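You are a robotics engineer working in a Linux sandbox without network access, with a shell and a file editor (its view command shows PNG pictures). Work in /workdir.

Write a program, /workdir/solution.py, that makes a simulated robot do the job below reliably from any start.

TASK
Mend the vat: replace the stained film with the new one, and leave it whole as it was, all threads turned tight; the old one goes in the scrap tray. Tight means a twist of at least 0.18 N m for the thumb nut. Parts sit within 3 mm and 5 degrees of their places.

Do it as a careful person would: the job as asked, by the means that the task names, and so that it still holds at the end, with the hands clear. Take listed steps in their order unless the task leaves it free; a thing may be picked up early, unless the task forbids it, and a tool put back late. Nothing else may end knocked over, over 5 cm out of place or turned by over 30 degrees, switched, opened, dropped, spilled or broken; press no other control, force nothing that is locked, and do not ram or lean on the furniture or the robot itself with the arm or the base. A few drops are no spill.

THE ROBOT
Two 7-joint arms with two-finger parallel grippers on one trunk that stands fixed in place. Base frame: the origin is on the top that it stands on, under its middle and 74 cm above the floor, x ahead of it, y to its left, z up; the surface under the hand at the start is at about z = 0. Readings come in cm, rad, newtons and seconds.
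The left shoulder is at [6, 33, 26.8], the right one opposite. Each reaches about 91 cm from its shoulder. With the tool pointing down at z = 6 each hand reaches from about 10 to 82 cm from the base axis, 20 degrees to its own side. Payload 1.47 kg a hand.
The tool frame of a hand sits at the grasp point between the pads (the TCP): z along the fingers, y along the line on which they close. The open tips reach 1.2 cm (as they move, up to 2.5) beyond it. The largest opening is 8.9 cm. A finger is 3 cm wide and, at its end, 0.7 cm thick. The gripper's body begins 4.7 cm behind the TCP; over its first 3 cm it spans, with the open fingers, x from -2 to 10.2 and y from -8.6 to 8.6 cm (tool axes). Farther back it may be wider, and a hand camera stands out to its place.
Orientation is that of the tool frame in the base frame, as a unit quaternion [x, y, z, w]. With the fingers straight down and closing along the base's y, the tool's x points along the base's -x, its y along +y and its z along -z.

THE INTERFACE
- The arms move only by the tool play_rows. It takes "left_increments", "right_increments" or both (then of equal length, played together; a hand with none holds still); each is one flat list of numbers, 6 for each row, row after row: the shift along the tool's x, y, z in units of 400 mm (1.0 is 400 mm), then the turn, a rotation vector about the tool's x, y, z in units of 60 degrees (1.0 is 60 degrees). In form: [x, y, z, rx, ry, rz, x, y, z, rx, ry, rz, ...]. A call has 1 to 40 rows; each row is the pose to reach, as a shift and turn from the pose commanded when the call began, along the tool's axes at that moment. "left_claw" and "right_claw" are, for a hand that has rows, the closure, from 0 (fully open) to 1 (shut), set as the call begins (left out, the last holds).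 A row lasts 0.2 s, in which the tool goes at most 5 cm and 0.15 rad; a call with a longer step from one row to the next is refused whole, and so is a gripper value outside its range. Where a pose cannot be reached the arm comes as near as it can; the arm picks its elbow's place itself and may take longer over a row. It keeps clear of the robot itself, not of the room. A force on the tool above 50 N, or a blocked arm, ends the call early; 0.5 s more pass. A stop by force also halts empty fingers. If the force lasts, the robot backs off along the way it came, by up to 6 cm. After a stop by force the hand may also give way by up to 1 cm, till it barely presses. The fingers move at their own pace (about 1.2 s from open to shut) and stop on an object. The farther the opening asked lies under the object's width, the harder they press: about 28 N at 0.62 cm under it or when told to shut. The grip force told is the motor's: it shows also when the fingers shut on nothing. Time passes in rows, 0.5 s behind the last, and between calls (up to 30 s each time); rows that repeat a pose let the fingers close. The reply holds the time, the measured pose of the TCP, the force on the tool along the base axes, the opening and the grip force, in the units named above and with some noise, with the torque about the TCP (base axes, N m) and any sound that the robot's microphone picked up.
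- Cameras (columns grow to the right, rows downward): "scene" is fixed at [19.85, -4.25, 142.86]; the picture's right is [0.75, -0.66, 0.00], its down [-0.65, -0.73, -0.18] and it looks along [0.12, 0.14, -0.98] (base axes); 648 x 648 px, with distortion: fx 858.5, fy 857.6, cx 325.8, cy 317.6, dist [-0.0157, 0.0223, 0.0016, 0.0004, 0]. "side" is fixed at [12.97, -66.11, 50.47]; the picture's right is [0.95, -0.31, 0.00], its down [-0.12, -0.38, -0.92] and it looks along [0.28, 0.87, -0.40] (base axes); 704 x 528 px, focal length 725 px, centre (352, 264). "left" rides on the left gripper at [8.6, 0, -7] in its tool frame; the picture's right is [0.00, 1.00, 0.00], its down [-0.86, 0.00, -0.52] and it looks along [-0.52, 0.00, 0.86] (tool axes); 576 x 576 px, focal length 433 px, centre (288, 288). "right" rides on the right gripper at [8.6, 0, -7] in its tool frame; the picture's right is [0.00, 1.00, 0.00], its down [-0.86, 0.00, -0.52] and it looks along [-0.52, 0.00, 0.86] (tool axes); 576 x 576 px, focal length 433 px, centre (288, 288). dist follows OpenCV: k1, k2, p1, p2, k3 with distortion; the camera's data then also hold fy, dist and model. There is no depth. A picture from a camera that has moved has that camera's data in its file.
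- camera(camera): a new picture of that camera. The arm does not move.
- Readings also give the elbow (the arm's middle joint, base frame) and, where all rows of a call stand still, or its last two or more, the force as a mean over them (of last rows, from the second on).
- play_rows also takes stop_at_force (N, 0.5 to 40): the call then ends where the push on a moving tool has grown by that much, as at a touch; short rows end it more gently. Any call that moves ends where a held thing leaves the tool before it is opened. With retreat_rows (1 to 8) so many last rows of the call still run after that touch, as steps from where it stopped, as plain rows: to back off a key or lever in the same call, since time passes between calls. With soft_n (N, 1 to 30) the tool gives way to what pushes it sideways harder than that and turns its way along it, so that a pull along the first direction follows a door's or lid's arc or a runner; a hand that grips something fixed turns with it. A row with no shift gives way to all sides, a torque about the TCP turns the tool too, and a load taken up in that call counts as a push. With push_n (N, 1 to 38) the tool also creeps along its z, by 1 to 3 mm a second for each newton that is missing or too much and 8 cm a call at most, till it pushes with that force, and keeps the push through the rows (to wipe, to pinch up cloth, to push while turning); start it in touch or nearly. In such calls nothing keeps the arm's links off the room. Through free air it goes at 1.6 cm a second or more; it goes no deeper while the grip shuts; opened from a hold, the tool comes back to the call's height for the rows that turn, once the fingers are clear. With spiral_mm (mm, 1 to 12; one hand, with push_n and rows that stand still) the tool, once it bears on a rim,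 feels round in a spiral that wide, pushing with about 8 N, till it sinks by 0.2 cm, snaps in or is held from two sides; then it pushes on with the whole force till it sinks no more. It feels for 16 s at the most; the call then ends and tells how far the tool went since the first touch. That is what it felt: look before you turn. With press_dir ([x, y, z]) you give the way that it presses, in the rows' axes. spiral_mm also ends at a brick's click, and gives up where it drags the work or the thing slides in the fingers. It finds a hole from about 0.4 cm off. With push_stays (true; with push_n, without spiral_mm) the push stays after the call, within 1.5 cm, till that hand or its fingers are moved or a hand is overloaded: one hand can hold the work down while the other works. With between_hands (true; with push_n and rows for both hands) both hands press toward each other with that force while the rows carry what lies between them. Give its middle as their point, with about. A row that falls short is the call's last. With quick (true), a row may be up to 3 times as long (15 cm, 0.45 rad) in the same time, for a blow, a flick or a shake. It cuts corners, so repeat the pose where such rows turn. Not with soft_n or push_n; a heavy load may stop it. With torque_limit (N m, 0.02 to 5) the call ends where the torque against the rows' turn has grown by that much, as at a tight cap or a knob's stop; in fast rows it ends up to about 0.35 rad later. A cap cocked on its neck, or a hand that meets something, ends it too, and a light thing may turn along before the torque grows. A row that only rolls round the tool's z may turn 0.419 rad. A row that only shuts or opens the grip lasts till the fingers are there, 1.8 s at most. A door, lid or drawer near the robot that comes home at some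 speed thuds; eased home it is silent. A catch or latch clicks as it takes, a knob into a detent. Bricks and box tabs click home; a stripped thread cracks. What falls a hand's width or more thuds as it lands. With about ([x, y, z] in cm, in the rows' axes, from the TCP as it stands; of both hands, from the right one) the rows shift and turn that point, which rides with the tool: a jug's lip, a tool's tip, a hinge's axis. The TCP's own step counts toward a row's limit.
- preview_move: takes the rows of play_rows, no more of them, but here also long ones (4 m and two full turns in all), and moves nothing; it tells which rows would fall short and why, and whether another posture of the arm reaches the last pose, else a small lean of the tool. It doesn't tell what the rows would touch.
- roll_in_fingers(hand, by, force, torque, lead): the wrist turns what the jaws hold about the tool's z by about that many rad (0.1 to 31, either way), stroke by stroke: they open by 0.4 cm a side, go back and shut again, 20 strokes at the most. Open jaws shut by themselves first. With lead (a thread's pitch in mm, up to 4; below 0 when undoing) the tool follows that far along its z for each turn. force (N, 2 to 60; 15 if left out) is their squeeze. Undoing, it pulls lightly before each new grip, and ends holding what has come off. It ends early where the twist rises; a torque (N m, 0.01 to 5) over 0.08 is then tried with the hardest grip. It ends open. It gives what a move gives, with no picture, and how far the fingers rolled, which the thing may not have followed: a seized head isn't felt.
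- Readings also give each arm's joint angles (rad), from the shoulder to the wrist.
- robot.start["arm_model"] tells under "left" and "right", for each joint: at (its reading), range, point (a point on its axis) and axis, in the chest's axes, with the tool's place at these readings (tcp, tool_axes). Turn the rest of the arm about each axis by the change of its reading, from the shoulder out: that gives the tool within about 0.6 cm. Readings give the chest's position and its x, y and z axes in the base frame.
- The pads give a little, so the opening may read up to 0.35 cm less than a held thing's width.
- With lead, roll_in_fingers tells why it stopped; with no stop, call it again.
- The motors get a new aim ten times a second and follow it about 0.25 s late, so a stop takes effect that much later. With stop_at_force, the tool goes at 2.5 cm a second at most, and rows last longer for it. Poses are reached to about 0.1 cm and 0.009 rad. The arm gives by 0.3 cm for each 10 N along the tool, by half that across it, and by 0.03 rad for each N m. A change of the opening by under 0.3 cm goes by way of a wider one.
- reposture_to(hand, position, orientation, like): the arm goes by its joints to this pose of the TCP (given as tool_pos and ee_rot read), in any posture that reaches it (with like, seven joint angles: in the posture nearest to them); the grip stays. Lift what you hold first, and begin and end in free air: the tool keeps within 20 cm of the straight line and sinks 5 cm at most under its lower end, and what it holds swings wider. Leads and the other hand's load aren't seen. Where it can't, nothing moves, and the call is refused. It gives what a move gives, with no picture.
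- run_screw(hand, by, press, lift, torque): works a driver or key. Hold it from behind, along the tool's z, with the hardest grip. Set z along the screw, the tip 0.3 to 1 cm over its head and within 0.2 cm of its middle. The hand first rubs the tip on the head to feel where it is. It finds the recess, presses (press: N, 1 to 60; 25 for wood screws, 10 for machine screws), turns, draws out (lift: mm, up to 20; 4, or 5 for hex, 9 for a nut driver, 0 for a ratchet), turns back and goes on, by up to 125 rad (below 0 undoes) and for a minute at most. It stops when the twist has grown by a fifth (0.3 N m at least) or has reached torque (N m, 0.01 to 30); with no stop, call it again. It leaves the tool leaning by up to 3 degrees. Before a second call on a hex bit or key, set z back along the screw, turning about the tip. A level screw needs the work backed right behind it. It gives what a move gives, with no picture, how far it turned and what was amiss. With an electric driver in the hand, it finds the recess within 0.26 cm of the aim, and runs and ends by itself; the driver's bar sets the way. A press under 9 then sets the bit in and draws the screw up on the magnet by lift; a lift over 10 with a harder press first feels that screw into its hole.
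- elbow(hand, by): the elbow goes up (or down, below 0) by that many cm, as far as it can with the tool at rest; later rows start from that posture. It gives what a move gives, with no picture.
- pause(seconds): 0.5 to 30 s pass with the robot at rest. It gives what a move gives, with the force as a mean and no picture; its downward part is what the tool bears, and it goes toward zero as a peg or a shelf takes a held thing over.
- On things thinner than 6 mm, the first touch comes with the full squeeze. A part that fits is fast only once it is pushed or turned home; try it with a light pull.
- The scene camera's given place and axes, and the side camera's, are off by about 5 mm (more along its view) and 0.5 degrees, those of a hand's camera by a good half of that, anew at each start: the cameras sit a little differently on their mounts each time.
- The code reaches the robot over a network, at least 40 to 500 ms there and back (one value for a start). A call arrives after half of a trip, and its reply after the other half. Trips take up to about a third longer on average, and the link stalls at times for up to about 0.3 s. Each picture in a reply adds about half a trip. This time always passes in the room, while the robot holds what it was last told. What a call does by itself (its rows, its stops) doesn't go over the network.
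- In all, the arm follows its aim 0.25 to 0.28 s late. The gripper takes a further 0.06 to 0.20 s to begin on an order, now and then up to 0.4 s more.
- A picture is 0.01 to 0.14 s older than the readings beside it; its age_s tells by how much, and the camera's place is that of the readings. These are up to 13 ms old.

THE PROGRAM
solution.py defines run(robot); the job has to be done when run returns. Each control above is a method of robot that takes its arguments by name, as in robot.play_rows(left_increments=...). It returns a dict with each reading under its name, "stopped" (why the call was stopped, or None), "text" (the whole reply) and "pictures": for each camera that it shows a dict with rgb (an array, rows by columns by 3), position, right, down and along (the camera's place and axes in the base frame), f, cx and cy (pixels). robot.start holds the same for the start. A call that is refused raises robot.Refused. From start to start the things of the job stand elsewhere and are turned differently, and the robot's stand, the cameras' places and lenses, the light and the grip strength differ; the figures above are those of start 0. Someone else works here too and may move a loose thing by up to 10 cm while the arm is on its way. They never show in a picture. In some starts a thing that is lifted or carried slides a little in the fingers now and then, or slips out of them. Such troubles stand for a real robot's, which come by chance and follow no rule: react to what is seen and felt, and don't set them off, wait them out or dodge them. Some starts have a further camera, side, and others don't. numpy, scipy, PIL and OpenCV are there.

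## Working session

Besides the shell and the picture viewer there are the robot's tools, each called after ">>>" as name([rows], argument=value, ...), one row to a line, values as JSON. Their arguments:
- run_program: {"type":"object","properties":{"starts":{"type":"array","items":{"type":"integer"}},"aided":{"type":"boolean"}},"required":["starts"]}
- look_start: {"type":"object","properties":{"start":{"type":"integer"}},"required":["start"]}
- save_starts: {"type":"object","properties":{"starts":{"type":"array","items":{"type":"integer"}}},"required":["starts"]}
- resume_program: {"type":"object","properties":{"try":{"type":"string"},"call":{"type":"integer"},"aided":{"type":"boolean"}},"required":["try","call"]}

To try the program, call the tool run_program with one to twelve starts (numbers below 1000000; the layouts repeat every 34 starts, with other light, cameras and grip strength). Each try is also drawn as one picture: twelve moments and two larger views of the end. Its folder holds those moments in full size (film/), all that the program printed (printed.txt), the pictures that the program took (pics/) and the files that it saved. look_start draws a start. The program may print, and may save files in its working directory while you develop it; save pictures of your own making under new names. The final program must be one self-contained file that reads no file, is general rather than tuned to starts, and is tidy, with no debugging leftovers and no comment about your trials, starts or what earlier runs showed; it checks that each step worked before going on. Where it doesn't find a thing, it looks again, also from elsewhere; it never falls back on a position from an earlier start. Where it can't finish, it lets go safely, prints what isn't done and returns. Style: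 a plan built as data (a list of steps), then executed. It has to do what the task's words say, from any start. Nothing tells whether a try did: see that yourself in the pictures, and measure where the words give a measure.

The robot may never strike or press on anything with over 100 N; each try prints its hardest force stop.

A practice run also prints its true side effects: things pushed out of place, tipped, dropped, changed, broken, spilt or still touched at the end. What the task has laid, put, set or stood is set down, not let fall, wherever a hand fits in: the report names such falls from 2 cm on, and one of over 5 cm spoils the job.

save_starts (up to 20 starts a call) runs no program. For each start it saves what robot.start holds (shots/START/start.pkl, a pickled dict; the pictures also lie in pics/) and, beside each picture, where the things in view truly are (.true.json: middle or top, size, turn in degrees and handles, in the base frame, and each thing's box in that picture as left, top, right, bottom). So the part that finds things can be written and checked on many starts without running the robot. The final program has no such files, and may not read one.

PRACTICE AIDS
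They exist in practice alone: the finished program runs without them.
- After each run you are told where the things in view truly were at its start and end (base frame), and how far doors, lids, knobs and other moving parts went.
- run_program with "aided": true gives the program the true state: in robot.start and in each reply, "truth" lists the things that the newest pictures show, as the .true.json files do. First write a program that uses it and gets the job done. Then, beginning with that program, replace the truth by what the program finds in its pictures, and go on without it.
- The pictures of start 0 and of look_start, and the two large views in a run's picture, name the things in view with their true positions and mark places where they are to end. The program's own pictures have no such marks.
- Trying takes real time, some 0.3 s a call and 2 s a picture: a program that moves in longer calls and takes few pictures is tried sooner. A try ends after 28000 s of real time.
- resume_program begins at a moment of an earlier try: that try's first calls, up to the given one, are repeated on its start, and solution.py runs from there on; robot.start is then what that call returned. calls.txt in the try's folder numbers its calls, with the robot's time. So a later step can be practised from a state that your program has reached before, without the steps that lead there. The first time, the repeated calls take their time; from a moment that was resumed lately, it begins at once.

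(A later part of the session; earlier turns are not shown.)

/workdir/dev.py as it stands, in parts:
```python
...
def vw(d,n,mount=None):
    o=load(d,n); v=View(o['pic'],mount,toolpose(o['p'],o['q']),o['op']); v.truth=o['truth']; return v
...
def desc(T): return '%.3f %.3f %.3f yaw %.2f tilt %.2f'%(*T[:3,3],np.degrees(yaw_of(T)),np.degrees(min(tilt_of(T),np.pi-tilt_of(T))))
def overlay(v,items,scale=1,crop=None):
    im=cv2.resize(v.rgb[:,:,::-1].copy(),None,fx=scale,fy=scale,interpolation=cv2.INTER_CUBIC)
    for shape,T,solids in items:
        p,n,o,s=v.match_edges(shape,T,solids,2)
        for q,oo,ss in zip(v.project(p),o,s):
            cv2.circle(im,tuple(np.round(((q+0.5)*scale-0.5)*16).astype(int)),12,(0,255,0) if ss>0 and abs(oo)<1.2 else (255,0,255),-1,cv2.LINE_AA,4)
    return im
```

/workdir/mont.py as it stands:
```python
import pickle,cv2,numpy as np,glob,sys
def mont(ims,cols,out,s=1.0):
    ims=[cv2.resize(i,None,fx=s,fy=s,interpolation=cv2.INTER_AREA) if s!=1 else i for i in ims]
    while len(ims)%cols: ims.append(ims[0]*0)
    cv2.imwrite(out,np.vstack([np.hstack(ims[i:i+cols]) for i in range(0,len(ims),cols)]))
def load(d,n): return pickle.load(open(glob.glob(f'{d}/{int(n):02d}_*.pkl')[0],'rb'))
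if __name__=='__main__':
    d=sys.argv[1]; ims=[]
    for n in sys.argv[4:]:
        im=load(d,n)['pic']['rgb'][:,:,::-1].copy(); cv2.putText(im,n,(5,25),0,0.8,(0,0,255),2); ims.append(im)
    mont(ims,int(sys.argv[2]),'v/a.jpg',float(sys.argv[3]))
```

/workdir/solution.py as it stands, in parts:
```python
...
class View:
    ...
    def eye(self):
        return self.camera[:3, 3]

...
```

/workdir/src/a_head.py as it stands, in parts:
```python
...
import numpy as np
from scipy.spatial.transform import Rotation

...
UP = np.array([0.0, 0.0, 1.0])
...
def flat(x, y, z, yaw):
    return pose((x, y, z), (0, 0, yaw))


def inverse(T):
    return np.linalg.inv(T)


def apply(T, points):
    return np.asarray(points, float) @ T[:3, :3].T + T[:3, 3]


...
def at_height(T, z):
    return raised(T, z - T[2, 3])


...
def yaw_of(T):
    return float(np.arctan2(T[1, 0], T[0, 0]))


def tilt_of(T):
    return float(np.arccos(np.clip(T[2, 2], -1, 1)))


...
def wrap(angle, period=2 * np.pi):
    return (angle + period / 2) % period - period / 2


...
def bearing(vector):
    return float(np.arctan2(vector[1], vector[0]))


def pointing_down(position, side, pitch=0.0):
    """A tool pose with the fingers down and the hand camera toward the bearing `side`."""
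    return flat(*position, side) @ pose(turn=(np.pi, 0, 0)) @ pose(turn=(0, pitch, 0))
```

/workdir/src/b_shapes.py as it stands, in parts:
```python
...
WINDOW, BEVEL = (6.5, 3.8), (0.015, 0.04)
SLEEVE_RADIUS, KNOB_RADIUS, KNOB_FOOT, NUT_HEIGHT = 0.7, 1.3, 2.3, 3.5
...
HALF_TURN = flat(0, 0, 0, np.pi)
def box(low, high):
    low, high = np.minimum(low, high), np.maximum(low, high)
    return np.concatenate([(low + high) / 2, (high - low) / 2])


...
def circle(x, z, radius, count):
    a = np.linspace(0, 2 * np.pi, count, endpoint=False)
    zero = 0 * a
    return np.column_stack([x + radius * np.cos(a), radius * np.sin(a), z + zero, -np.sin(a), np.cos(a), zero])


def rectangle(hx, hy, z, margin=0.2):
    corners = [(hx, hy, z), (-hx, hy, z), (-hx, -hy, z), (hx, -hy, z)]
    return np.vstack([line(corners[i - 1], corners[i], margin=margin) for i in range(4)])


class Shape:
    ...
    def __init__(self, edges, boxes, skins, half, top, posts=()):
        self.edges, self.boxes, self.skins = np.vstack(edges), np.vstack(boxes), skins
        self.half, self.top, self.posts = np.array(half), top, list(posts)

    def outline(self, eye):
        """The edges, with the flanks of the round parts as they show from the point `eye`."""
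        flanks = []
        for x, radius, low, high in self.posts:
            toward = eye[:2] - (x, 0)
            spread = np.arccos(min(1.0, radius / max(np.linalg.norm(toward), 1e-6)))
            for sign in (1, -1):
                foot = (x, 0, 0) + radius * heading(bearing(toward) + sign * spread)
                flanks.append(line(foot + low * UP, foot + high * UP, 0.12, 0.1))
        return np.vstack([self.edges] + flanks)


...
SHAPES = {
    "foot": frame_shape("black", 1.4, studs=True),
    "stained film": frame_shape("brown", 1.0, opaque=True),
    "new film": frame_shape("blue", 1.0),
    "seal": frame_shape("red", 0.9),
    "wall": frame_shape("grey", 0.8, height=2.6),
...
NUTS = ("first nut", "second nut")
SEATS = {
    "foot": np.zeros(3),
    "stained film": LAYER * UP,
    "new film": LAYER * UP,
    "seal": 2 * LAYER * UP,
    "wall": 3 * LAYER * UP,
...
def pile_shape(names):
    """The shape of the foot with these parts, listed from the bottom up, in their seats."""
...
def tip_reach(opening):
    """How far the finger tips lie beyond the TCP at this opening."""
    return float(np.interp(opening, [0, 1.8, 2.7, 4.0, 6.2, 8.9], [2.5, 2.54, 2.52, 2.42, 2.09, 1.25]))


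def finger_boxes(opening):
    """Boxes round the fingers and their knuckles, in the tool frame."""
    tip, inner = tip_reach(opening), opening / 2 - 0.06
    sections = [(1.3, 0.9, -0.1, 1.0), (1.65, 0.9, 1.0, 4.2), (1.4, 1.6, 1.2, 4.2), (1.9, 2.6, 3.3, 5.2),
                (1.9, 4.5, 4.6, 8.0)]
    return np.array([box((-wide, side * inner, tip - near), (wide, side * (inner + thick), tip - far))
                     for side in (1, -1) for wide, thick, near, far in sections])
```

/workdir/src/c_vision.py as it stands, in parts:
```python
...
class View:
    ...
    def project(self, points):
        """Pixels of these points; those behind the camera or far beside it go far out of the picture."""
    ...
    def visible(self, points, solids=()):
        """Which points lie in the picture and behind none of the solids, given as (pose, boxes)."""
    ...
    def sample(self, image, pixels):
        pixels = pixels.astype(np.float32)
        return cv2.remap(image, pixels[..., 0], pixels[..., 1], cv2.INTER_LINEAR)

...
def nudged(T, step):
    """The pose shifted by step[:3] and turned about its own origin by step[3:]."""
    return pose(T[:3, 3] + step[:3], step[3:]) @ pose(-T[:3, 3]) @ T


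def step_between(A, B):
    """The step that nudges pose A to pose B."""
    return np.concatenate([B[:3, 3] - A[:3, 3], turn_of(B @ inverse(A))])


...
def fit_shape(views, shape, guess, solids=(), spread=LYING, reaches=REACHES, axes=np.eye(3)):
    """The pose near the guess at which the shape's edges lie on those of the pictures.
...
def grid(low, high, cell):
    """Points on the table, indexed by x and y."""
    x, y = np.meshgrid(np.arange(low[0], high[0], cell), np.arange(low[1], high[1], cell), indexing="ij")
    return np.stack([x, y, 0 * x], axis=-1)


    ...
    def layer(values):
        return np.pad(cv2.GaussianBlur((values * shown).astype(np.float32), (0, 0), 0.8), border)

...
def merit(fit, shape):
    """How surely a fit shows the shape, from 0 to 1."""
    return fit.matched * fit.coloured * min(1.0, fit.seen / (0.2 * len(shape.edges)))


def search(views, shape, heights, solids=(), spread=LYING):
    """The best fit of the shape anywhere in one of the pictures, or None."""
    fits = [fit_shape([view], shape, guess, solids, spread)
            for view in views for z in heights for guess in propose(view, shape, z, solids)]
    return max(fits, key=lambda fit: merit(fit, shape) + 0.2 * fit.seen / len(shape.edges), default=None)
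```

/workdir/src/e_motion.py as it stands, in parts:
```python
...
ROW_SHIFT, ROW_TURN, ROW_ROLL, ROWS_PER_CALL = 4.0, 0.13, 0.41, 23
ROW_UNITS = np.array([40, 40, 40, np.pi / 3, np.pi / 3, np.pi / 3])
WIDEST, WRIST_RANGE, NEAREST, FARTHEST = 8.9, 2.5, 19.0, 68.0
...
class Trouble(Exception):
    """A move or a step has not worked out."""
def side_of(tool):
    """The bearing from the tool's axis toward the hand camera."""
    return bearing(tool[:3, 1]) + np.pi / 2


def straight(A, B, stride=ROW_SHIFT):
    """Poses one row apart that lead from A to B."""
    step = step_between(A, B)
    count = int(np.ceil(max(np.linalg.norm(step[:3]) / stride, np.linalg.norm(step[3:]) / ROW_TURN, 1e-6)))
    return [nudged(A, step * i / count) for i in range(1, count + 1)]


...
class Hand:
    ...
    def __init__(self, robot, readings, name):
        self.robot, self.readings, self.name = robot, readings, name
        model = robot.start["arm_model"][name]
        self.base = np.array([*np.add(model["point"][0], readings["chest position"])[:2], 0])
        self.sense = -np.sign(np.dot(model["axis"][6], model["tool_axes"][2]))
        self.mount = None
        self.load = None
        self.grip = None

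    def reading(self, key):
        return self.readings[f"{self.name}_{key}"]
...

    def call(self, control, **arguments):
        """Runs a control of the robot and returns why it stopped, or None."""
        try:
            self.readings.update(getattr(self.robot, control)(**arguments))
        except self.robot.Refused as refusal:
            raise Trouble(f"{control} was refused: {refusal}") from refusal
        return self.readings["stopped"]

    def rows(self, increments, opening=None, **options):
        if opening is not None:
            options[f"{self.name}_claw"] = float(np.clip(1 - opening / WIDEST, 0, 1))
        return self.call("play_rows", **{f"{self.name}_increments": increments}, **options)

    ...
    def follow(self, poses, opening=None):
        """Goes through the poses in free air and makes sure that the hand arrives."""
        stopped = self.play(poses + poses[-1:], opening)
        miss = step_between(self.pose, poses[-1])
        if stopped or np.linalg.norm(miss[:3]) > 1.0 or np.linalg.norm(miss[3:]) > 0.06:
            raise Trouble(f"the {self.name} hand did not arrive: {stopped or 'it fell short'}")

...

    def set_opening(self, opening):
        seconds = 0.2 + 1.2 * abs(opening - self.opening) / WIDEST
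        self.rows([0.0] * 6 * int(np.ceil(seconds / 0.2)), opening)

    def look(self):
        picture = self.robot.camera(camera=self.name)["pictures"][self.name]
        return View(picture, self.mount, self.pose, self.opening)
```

View /workdir/v/a.jpg

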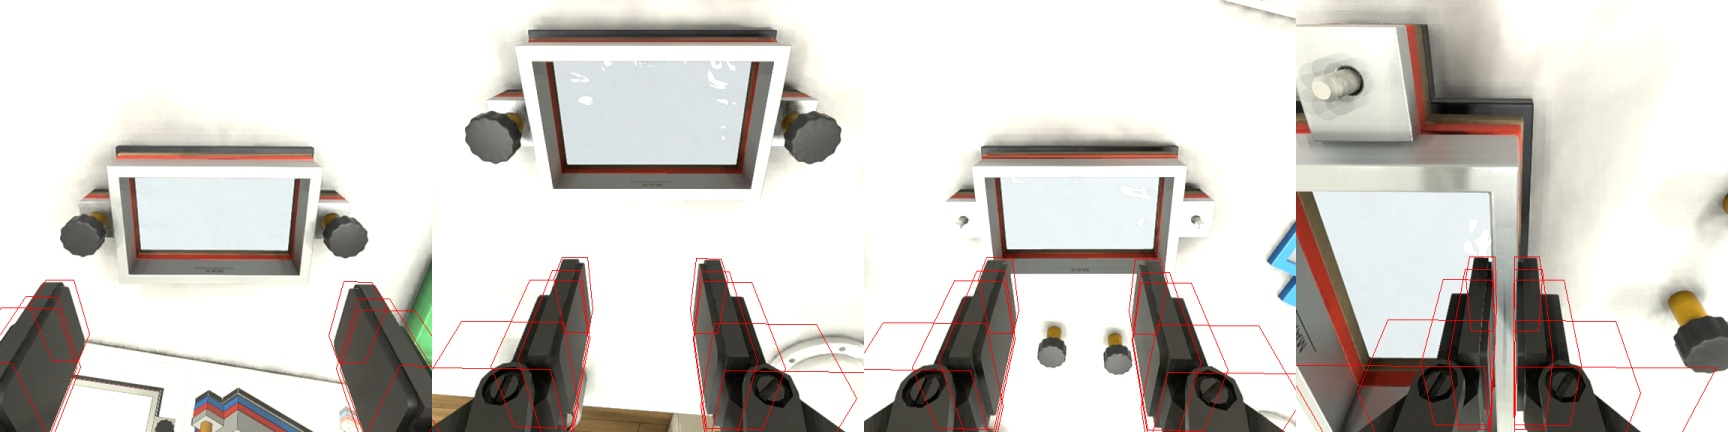

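```bash
cd /workdir; python3 - <<'E'
s=open('src/b_shapes.py').read()
s=s.replace('''    sections = [(1.3, 0.9, -0.1, 1.0), (1.65, 0.9, 1.0, 4.2), (1.4, 1.6, 1.2, 4.2), (1.9, 2.6, 3.3, 5.2),
                (1.9, 4.5, 4.6, 8.0)]''','''    sections = [(1.25, 0.9, -0.1, 1.0), (1.6, 0.9, 1.0, 4.2), (1.4, 1.5, 1.4, 4.2), (1.9, 2.0, 3.5, 5.2),
                (1.9, 3.0, 5.2, 8.0)]''')
s=s.rstrip('\n')+'''


def corners(boxes):
    signs = np.array(list(itertools.product((-1, 1), repeat=3)))
    return (boxes[:, None, :3] + signs * boxes[:, None, 3:]).reshape(-1, 3)


def hand_hull(opening):
    """Points on the outside of the fingers, the gripper's body and the camera, in the tool frame."""
    span = 6.5 + 0.24 * opening
    body = [(x, y, -4.7) for x in (-2, 2) for y in np.linspace(-span, span, 7)]
    camera = [(x, y, -4.7) for x in (4, 6, 8, 10.2) for y in (-2.2, 0, 2.2)]
    wrist = circle(0, -11.0, 7.0, 16)[:, :3]
    return np.vstack([corners(finger_boxes(opening)), body, camera, wrist])
'''
open('src/b_shapes.py','w').write(s)
s=open('src/a_head.py').read()
s=s.replace("from scipy.spatial.transform import Rotation","from scipy import ndimage\nfrom scipy.spatial.transform import Rotation")
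open('src/a_head.py','w').write(s)
s=open('src/e_motion.py').read()
s=s.replace('''    def set_opening(self, opening):
        seconds = 0.2 + 1.2 * abs(opening - self.opening) / WIDEST
        self.rows([0.0] * 6 * int(np.ceil(seconds / 0.2)), opening)
''','''    def set_opening(self, opening):
        self.rows([0.0] * 6, opening)

    def roll(self, angle, opening, pitch=0.0, **options):
        """Sets the fingers, then turns about the tool's axis, clockwise if positive, following a thread."""
        count = int(np.ceil(abs(angle) / ROW_ROLL))
        last = np.array([0, 0, pitch * angle / (2 * np.pi), 0, 0, angle]) / ROW_UNITS
        shares = [0, 0, *np.linspace(0, 1, count + 1)]
        return self.rows([float(value) for share in shares for value in share * last], opening, **options)
''')
s=s.replace('''    def call(self, control''','''    def hull(self, opening=None):
        """Points on the outside of the hand and of what it holds, in the tool frame."""
        points = hand_hull(self.opening if opening is None else opening)
        return points if self.load is None else np.vstack([points, apply(self.grip, SHAPES[self.load].hull)])

    def call(self, control''')
open('src/e_motion.py','w').write(s)
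s=open('src/b_shapes.py').read()
s=s.replace('''        self.half, self.top, self.posts = np.array(half), top, list(posts)
''','''        self.half, self.top, self.posts = np.array(half), top, list(posts)
        self.hull = self.edges[::4, :3]
''')
open('src/b_shapes.py','w').write(s)
E
cat > src/d_room.py <<'E'
# ---------------------------------------------------------------- what is where

FLOOR_LOW, FLOOR_HIGH, FLOOR_CELL = (-10, -76), (70, 76), 0.5
FLOOR = grid(FLOOR_LOW, FLOOR_HIGH, FLOOR_CELL)

# Upright parts of the robot as rounded boxes: x, y, half length, half width, rounding, top.
TRUNK = [(0, 0, 0, 0, 5.1, 8.0), (-2, 0, 9.1, 1.9, 1.0, 11.2), (-5, 0, 5, 0, 1.8, 99)]
SHOULDER_RADIUS = 6.5


def on_floor(layer, points):
    """The values that a map of the table has under these points."""
    cells = np.round((points[..., :2] - FLOOR_LOW) / FLOOR_CELL).astype(int)
    cells = np.clip(cells, 0, np.array(layer.shape) - 1)
    return layer[cells[..., 0], cells[..., 1]]


def footprint(T, block, margin):
    """The cells of the table within the margin of a box at this pose."""
    outline = (apply(T, corners(block[None]))[:, :2] - FLOOR_LOW) / FLOOR_CELL
    outline = cv2.convexHull(np.round(outline[:, ::-1] * 16).astype(np.int32))
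    cells = np.zeros(FLOOR.shape[:2], np.uint8)
    cv2.fillConvexPoly(cells, outline, 1, shift=4)
    cv2.polylines(cells, [outline], True, 1, max(1, int(2 * margin / FLOOR_CELL)), shift=4)
    return cells > 0


class Room:
    """The poses of the things at rest, the parts in the pile on the foot, and a map of the bare table."""

    def __init__(self, shoulders):
        self.pile = ["foot", "stained film", "seal", "wall", *NUTS]
        self.poses = {}
        self.uprights = np.array(TRUNK + [(x, y, 0, 0, SHOULDER_RADIUS, 99) for x, y, _ in shoulders])
        self.bare = np.zeros(FLOOR.shape[:2], bool)
        self.clutter = np.zeros(FLOOR.shape[:2])

    def unit(self, name):
        """The name under which a part is looked for: the pile goes by its foot."""
        return "foot" if name in self.pile else name

    def shape(self, unit):
        return pile_shape(self.pile) if unit == "foot" else SHAPES[unit]

    def seat(self, name):
        return self.poses["foot"] @ pose(SEATS[name])

    def pose(self, name):
        return self.seat(name) if name in self.pile else self.poses[name]

    def resting(self, without=()):
        names = [name for name in SHAPES if self.unit(name) in self.poses]
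        return [name for name in names if name not in without]

    def members(self, unit):
        return list(self.pile) if unit == "foot" else [unit]

    def solids(self, without=()):
        return [(self.pose(name), SHAPES[name].boxes) for name in self.resting(without)]

    def note(self, unit, T):
        """Records a pose. The things look the same after a half turn, so the nearer of the two is kept."""
        if unit in self.poses and abs(wrap(yaw_of(T) - yaw_of(self.poses[unit]))) > np.pi / 2:
            T = T @ HALF_TURN
        self.poses[unit] = T

    def take(self, name):
        if name in self.pile:
            self.pile.remove(name)
        self.poses.pop(name, None)

    def add_to_pile(self, name):
        self.poses.pop(name, None)
        self.pile.append(name)

    def read_floor(self, views):
        """Maps the bare table. Whatever else is not a known thing is clutter that may rise away from its rim."""
        known = []
        for name in self.resting():
            shape = SHAPES[name]
            known.append((self.pose(name), box((*(-shape.half - 1.3), -1), (*(shape.half + 1.3), shape.top + 1))[None]))
        points = FLOOR.reshape(-1, 3)
        covered, seen, busy = [np.zeros(FLOOR.shape[:2], bool) for _ in range(3)]
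        for view in views:
            shown = view.visible(points, known).reshape(seen.shape)
            plain = view.sample(cv2.erode(view.colours["table"], np.ones((5, 5))), view.project(FLOOR)) > 0.3
            covered |= view.visible(points).reshape(seen.shape)
            seen |= shown
            busy |= shown & ~plain
        labels, _ = ndimage.label(covered & ~ndimage.binary_dilation(busy, iterations=2))
        table = np.isin(labels, [on_floor(labels, T[:3, 3]) for T in self.poses.values()]) & (labels > 0)
        table = ndimage.binary_dilation(table, iterations=2)
        self.bare = table & seen
        depth = ndimage.distance_transform_edt(~table & (FLOOR[..., 0] > 14)) * FLOOR_CELL
        self.clutter = np.where(depth > 1, np.minimum(1.5 + 1.5 * depth, 20), 0)

    def heights(self, margin, without=()):
        """For each cell of the table, the height of the tallest thing within the margin."""
        heights = ndimage.maximum_filter(self.clutter, 1 + 2 * int(margin / FLOOR_CELL))
        for name in self.resting(without):
            T, shape = self.pose(name), SHAPES[name]
            posts = [box((x - radius, -radius, low), (x + radius, radius, high)) for x, radius, low, high in shape.posts]
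            for block in [*shape.boxes, *posts]:
                top = apply(T, corners(block[None]))[:, 2].max()
                heights = np.maximum(heights, top * footprint(T, block, margin))
        return heights

    def elbow_room(self, without=()):
        """For each cell of the table, the distance to the nearest place that is not bare."""
        free = self.bare.copy()
        for name in self.resting(without):
            shape = SHAPES[name]
            free &= ~footprint(self.pose(name), box((*-shape.half, 0), (*shape.half, shape.top)), 0)
        return ndimage.distance_transform_edt(free) * FLOOR_CELL

    def gap(self, points):
        """The least distance from each set of points to the robot's upright parts."""
        x, y, hx, hy, rounding, top = self.uprights.T
        points = points[..., None, :]
        beside = np.hypot(np.maximum(np.abs(points[..., 0] - x) - hx, 0), np.maximum(np.abs(points[..., 1] - y) - hy, 0))
        return np.maximum(beside - rounding, points[..., 2] - top).min(axis=(-1, -2))
E
cat > t8.py <<'E'
from dev import *
SP=np.array([3,3,0.3,1e-4,1e-4,0.3]); ims=[]
for s in sys.argv[1:]:
    d=f'runs/010_start{s}'
    vs=[vw(d,n) for n in (1,2,3)]
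    room=Room([(6,33,0),(6,-33,0)])
    for u in ('foot','new film','tray'): room.note(u,at_height(search(vs,room.shape(u),[0],spread=SP).pose,0))
    room.read_floor(vs)
    h=room.heights(0); e=room.elbow_room()
    im=np.dstack([np.clip(h*12,0,255),np.clip(e*25,0,255),(h>0)*120]).astype(np.uint8)[::-1,::-1]
    ims.append(cv2.resize(im,None,fx=1.5,fy=1.5,interpolation=cv2.INTER_NEAREST))
mont(ims,3,'v/a.jpg')
E
python3 t8.py 0 1 2 4 8 9 13 16 21 26 33
```

```text
(no output)
```

View /workdir/v/a.jpg

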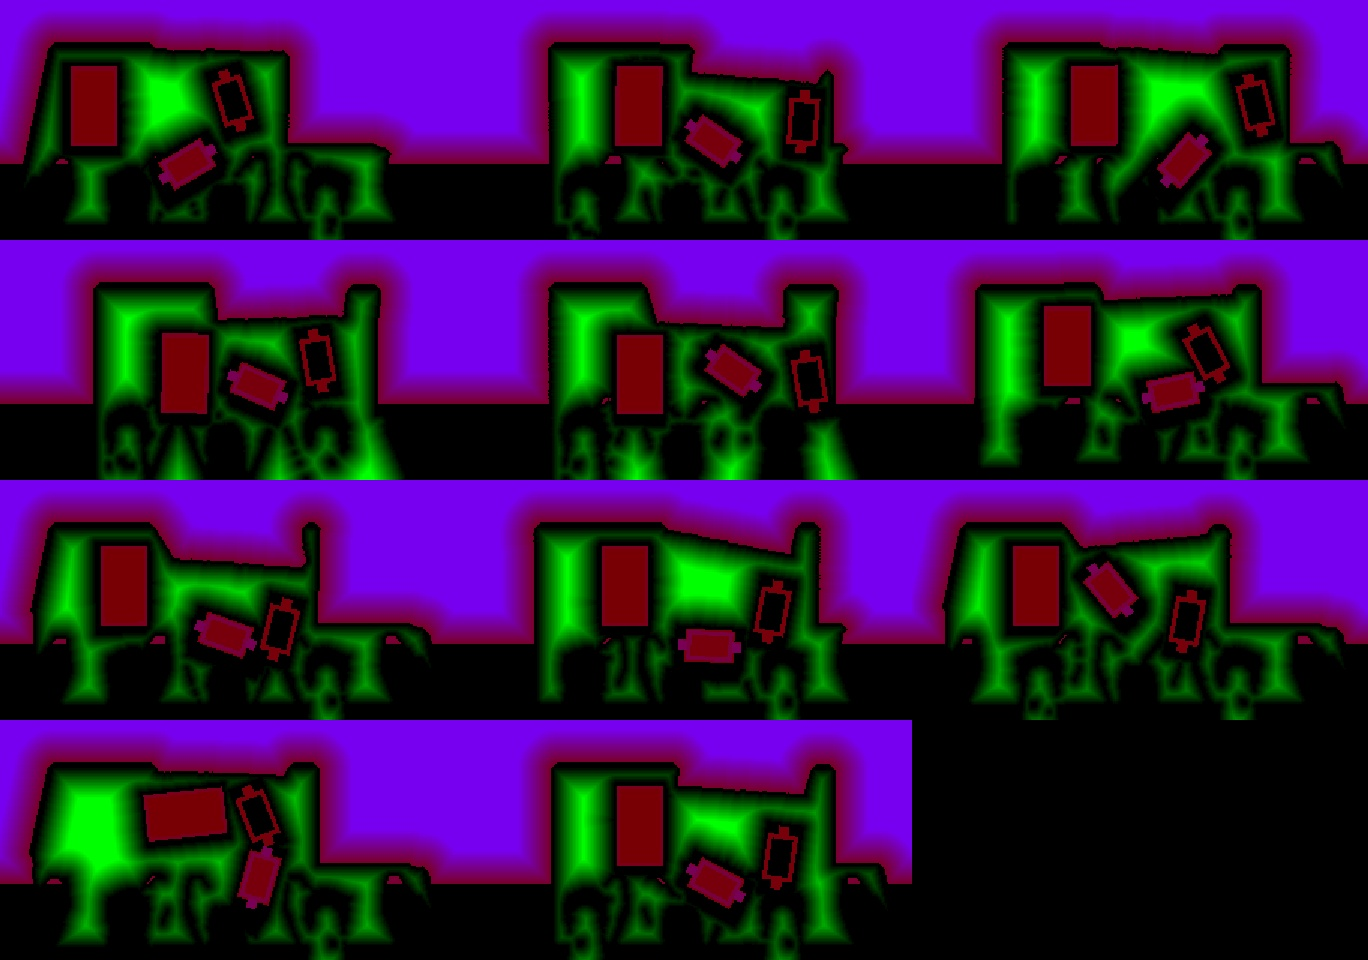

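```bash
cd /workdir; python3 - <<'E'
s=open('src/d_room.py').read()
s=s.replace('''        covered, seen, busy = [np.zeros(FLOOR.shape[:2], bool) for _ in range(3)]
        for view in views:
            shown = view.visible(points, known).reshape(seen.shape)
            plain = view.sample(cv2.erode(view.colours["table"], np.ones((5, 5))), view.project(FLOOR)) > 0.3
            covered |= view.visible(points).reshape(seen.shape)
            seen |= shown
            busy |= shown & ~plain
        labels, _ = ndimage.label(covered & ~ndimage.binary_dilation(busy, iterations=2))
        table = np.isin(labels, [on_floor(labels, T[:3, 3]) for T in self.poses.values()]) & (labels > 0)
        table = ndimage.binary_dilation(table, iterations=2)
        self.bare = table & seen
        depth = ndimage.distance_transform_edt(~table & (FLOOR[..., 0] > 14)) * FLOOR_CELL
''','''        seen, busy = np.zeros_like(self.bare), np.zeros_like(self.bare)
        for view in views:
            plain = view.sample(cv2.erode(view.colours["table"], np.ones((5, 5))), view.project(FLOOR)) > 0.3
            seen |= view.visible(points).reshape(seen.shape)
            busy |= view.visible(points, known).reshape(seen.shape) & ~plain
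        labels, _ = ndimage.label(seen & ~ndimage.binary_dilation(busy, iterations=2))
        table = np.isin(labels, [on_floor(labels, T[:3, 3]) for T in self.poses.values()]) & (labels > 0)
        self.bare = ndimage.binary_dilation(table, iterations=2)
        depth = ndimage.distance_transform_edt(~self.bare & (FLOOR[..., 0] > 14)) * FLOOR_CELL
''')
a=s.index('    def elbow_room'); b=s.index('    def gap')
s=s[:a]+'''    def spare_room(self, booked, without=()):
        """For each cell of the table, the distance to the nearest place that is not bare or is booked."""
        free = self.bare.copy()
        for name, T in [*booked.items(), *((name, self.pose(name)) for name in self.resting(without))]:
            for block in SHAPES[name].outlines:
                free &= ~footprint(T, block, 0)
        return ndimage.distance_transform_edt(free) * FLOOR_CELL

'''+s[b:]
open('src/d_room.py','w').write(s)
s=open('src/b_shapes.py').read()
s=s.replace('''        self.hull = self.edges[::4, :3]
''','''        self.hull = self.edges[::4, :3]
''')
open('src/b_shapes.py','w').write(s)
s=open('src/d_room.py').read()
s=s.replace('''            for block in SHAPES[name].outlines:
                free &= ~footprint(T, block, 0)
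''','''            free &= ~footprint(T, SHAPES[name].bounds(0), 0)
''')
s=s.replace('''        known = []
        for name in self.resting():
            shape = SHAPES[name]
            known.append((self.pose(name), box((*(-shape.half - 1.3), -1), (*(shape.half + 1.3), shape.top + 1))[None]))
''','''        known = [(self.pose(name), SHAPES[name].bounds(1.3)[None]) for name in self.resting()]
''')
open('src/d_room.py','w').write(s)
s=open('src/b_shapes.py').read()
s=s.replace('''    def outline(self, eye):''','''    def bounds(self, margin):
        """A box round the whole shape."""
        return box(np.array([*-self.half, 0]) - margin, np.array([*self.half, self.top]) + margin)

    def outline(self, eye):''')
open('src/b_shapes.py','w').write(s)
E
cat > src/f_planning.py <<'E'
# ---------------------------------------------------------------- choosing grips, places and ways

FRAME_OPENING, NUT_OPENING = 2.3, 4.0
SIDE_MARGIN, TOP_MARGIN, CARRY_HEIGHT, EMPTY_HEIGHT = 1.5, 1.2, 4.0, 9.0
STOPOVERS = [(x, y, share) for x in (22, 30, 38) for y in range(-40, 41, 10) for share in (0, 0.5, 1)]


def open_width(name):
    return NUT_OPENING if name in NUTS else FRAME_OPENING


def held_width(name):
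    return 2 * KNOB_RADIUS if name in NUTS else SHAPES[name].half[1] - WINDOW[1]


def like_poses(name, T):
    """The poses in which the thing takes up the same place as at T."""
    count = 16 if name in NUTS else 2
    return [T @ flat(0, 0, 0, 2 * np.pi * i / count) for i in range(count)]


def grasps(name):
    """Tool poses in the thing's frame: on a nut's knob, or on a long bar with an ear in the camera's view."""
    width = held_width(name)
    if name in NUTS:
        tips = [(0, 0, KNOB_FOOT - 0.1)]
    else:
        z = max(SHAPES[name].top - 1.6, 0.27 if "film" in name else 0.2)
        tips = [(1.8, side * (WINDOW[1] + width / 2), z) for side in (1, -1)]
    return [T @ pointing_down(np.add(tip, tip_reach(width) * UP), 0)
            for T in like_poses(name, np.eye(4)) for tip in tips]


def overlap(heights, points):
    """How far each set of points reaches down into what stands on the table."""
    return (on_floor(heights, points) - points[..., 2]).max(axis=-1)


def strain(hand, room, tool, hull, heights):
    """How awkward a pose is for the hand; infinite where it will not do."""
    distance, wrist = hand.distance(tool), abs(hand.wrist(tool))
    if not NEAREST <= distance <= FARTHEST or wrist > WRIST_RANGE:
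        return np.inf
    points = apply(tool, hull)
    gap = room.gap(points)
    if gap < 0.5:
        return np.inf
    excess = np.array([24 - distance, distance - 55, wrist - 1.8, 2.5 - gap, overlap(heights, points)])
    failed = sum(np.linalg.norm((tool - T)[:2, 3]) < 2 and abs(wrap(side_of(tool) - side_of(T))) < 0.3
                 for T in hand.failures)
    return np.maximum(excess, 0) @ (2, 1, 8, 8, 30) + 100 * failed


def free_sweep(hand, room, position, heights):
    """The widest range of wrist angles through which the hand can turn at this position."""
    angles = np.arange(-2.9, 2.91, 0.05)
    hull = hand_hull(NUT_OPENING)
    points = np.array([apply(pointing_down(position, bearing(position - hand.base) + a), hull) for a in angles])
    labels, count = ndimage.label((room.gap(points) > 0.8) & (overlap(heights, points) < 0))
    runs = [angles[labels == label] for label in range(1, count + 1)]
    widest = max(runs, key=len, default=np.zeros(1))
    return widest[0], widest[-1]


def free_spots(room, name, near, booked):
    """Places on the bare table for the thing, those close to `near` and snug among the others first."""
    shape, margin = SHAPES[name], 2.8 if name in NUTS else 2.0
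    spare = room.spare_room(booked, without=[name])
    middles = grid((10, -60), (50, 60), 1.0).reshape(-1, 3)
    middles = middles[on_floor(spare, middles) > shape.half[1] + margin]
    outline = np.vstack([rectangle(*(shape.half * k), 0, 0)[::3, :3] for k in (0.5, 1)])
    ranked = []
    for yaw in [0.0] if name in NUTS else np.radians(np.arange(0, 180, 10)):
        clear = on_floor(spare, middles[:, None] + apply(flat(0, 0, 0, yaw), outline))
        cost = np.linalg.norm(middles - near, axis=1) + 3 * clear.mean(axis=1) - 6 * np.minimum(clear.min(axis=1), 3.5)
        ranked += [(cost[i], *middles[i], yaw) for i in np.flatnonzero(clear.min(axis=1) >= margin)]
    given = np.zeros((0, 3))
    for _, x, y, z, yaw in sorted(ranked):
        if not np.any((np.hypot(*(given[:, :2] - (x, y)).T) < 3) & (np.abs(wrap(given[:, 2] - yaw, np.pi)) < 0.4)):
            given = np.vstack([given, (x, y, yaw)])
            yield flat(x, y, z, yaw)


def trace(hand, goal, stopover):
    """Poses from the hand's own to the goal, by way of a stopover (x, y, share of the turn) if one is given."""
    start = hand.pose
    turn = (hand.wrist(goal) - hand.wrist(start, hand.last_joint)
            + wrap(bearing(goal[:3, 3] - hand.base) - bearing(start[:3, 3] - hand.base)))
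    first, last = [inverse(pointing_down(T[:3, 3], side_of(T))) @ T for T in (start, goal)]
    lean = step_between(first, last)
    marks = [np.array([*start[:3, 3], 0]), np.array([*goal[:3, 3], 1])]
    if stopover:
        marks.insert(1, np.array([*stopover[:2], (start[2, 3] + goal[2, 3]) / 2, stopover[2]]))
    samples = marks[:1]
    for a, b in zip(marks, marks[1:]):
        swing = (b[3] - a[3]) * np.hypot(turn, np.linalg.norm(lean))
        count = int(max(np.linalg.norm((b - a)[:3]) / ROW_SHIFT * 1.15, swing / ROW_TURN * 1.02)) + 1
        samples += list(np.linspace(a, b, count + 1)[1:])
    return [pointing_down(at[:3], side_of(start) + at[3] * turn) @ nudged(first, at[3] * lean) for at in samples]


def clear_way(hand, room, poses, hull, heights):
    """The poses raised above everything in the way, a load no higher than need be, and the cost of that way."""
    z = np.array([T[2, 3] for T in poses])
    need = z + overlap(heights, np.array([apply(T, hull) for T in poses]))
    need[[0, -1]] = np.maximum(need, z)[[0, -1]] if hand.load else need[[0, -1]]
    apart = np.abs(np.subtract.outer(*[np.arange(len(z))] * 2))
    safe = (need - 1.5 * np.maximum(apart - 1, 0)).max(axis=1)
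    safe = safe if hand.load else np.maximum(safe, z)
    poses = [at_height(T, height) for T, height in zip(poses, safe)]
    gaps = room.gap(np.array([apply(T, hull) for T in poses]))
    distances = np.array([hand.distance(T) for T in poses])
    wrists = np.unwrap([hand.wrist(T, hand.last_joint) for T in poses])
    faults = np.maximum(0, [min(2.5, gaps[0], gaps[-1]) - 0.2 - gaps.min(),
                            min(NEAREST + 2, distances[0], distances[-1]) - 0.5 - distances.min(),
                            5 * (np.abs(wrists).max() - max(WRIST_RANGE, abs(wrists[0])) - 0.1),
                            0.2 * (safe.max() - max(z.max(), 14) - 3)])
    if gaps.min() < min(0.3, gaps[0] - 0.1, gaps[-1] - 0.1):
        faults[0] = np.inf
    return poses, faults.sum()


def travel(hand, room, goal, opening=None):
    """Takes the hand and its load to the goal, clear of the things and of the robot's trunk."""
    hull = hand.hull(max(hand.opening, opening or 0))
    heights = np.maximum(room.heights(SIDE_MARGIN) + TOP_MARGIN, CARRY_HEIGHT if hand.load else EMPTY_HEIGHT)
    ways = [clear_way(hand, room, trace(hand, goal, None), hull, heights)]
    if ways[0][1] > 0:
        ways += [clear_way(hand, room, trace(hand, goal, stopover), hull, heights) for stopover in STOPOVERS]
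    way, fault = min(ways, key=lambda way: len(way[0]) + 20 * way[1])
    marks = [hand.pose] + [T for T, other in zip(way, [hand.pose] + [None] * len(way))
                           if other is None or T[2, 3] > other[2, 3] + 0.3]
    marks += [goal] if way[-1][2, 3] > goal[2, 3] + 0.01 else []
    try:
        if fault == np.inf:
            raise Trouble(f"there is no clear way for the {hand.name} hand")
        hand.follow([T for a, b in zip(marks, marks[1:]) for T in straight(a, b)], opening)
    except Trouble:
        hand.failures.append(goal)
        raise
E
python3 - <<'E'
s=open('/workdir/src/e_motion.py').read()
s=s.replace('''        self.grip = None
''','''        self.grip = None
        self.failures = []
''')
open('/workdir/src/e_motion.py','w').write(s)
s=open('/workdir/src/f_planning.py').read()
s=s.replace('''    marks = [hand.pose] + [T for T, other in zip(way, [hand.pose] + [None] * len(way))
                           if other is None or T[2, 3] > other[2, 3] + 0.3]
    marks += [goal] if way[-1][2, 3] > goal[2, 3] + 0.01 else []
''','''    marks = [hand.pose, *way[int(way[0][2, 3] < hand.pose[2, 3] + 0.3):], goal]
''')
s=s.replace('''    need[[0, -1]] = np.maximum(need, z)[[0, -1]] if hand.load else need[[0, -1]]
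''','''    if hand.load:
        need[[0, -1]] = np.maximum(need, z)[[0, -1]]
''')
open('/workdir/src/f_planning.py','w').write(s)
E
cat > t9.py <<'E'
from dev import *
m=pickle.load(open('v/m32.pkl','rb')); ims=[]
nut=SHAPES['first nut']
for n in (10,20,33):
    v=vw('runs/007_start32',n,m)
    g=v.tool@inverse(pointing_down((0,0,4.5),0))
    f=fit_shape([v],nut,g,(),np.array([.3,.03,.3,.005,.05,1e-4]),axes=v.tool[:3,:3])
    G=inverse(v.tool)@f.pose
    print(n,G[:3,3],np.degrees(tilt_of(f.pose)),f[1:],merit(f,nut),len(nut.edges))
    ims.append(overlay(v,[(nut,f.pose,())],2)[400:1152,200:950])
for n in (22,35):
    v=vw('runs/007_start32',n,m)
    f=search([v],nut,[0]); print(n,desc(f.pose),f[1:],merit(f,nut),[t['centre'] for t in v.truth if t['name']=='thumb nut'])
    c=(v.project(f.pose[:3,3])*2).astype(int)
    im=overlay(v,[(nut,f.pose,())],2); im=np.pad(im,((400,400),(400,400),(0,0)))[c[1]+400-188:c[1]+400+188,c[0]+400-187:c[0]+400+188]
    ims.append(cv2.resize(im,(750,752)))
mont(ims,3,'v/a.jpg',0.7)
E
python3 t9.py
```

```text
10 [-0.009 -0.019  4.482] 1.5590934424788758 (np.float64(0.58), 145, np.float32(0.96)) 0.5567999875545502 132
20 [ 0.128 -0.026  4.592] 1.1038875165291857 (np.float64(0.6283783783783784), 143, np.float32(0.96)) 0.603243229759706 132
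33 [ 0.256 -0.038  4.642] 0.5217822225557142 (np.float64(0.6418918918918919), 143, np.float32(0.96)) 0.6162162024427105 132
22 20.031 -14.015 0.000 yaw -0.00 tilt 0.00 (np.float64(0.6747967479674797), 118, np.float32(0.96)) 0.6478048635692132 [[32.7, 0.5, 5.3], [20.0, -14.1, 1.8]]
35 19.995 -14.004 0.000 yaw 0.00 tilt 0.00 (np.float64(0.8251748251748252), 138, np.float32(0.96)) 0.7921678144615013 [[20.0, -7.8, 1.8], [20.0, -14.1, 1.8]]
```

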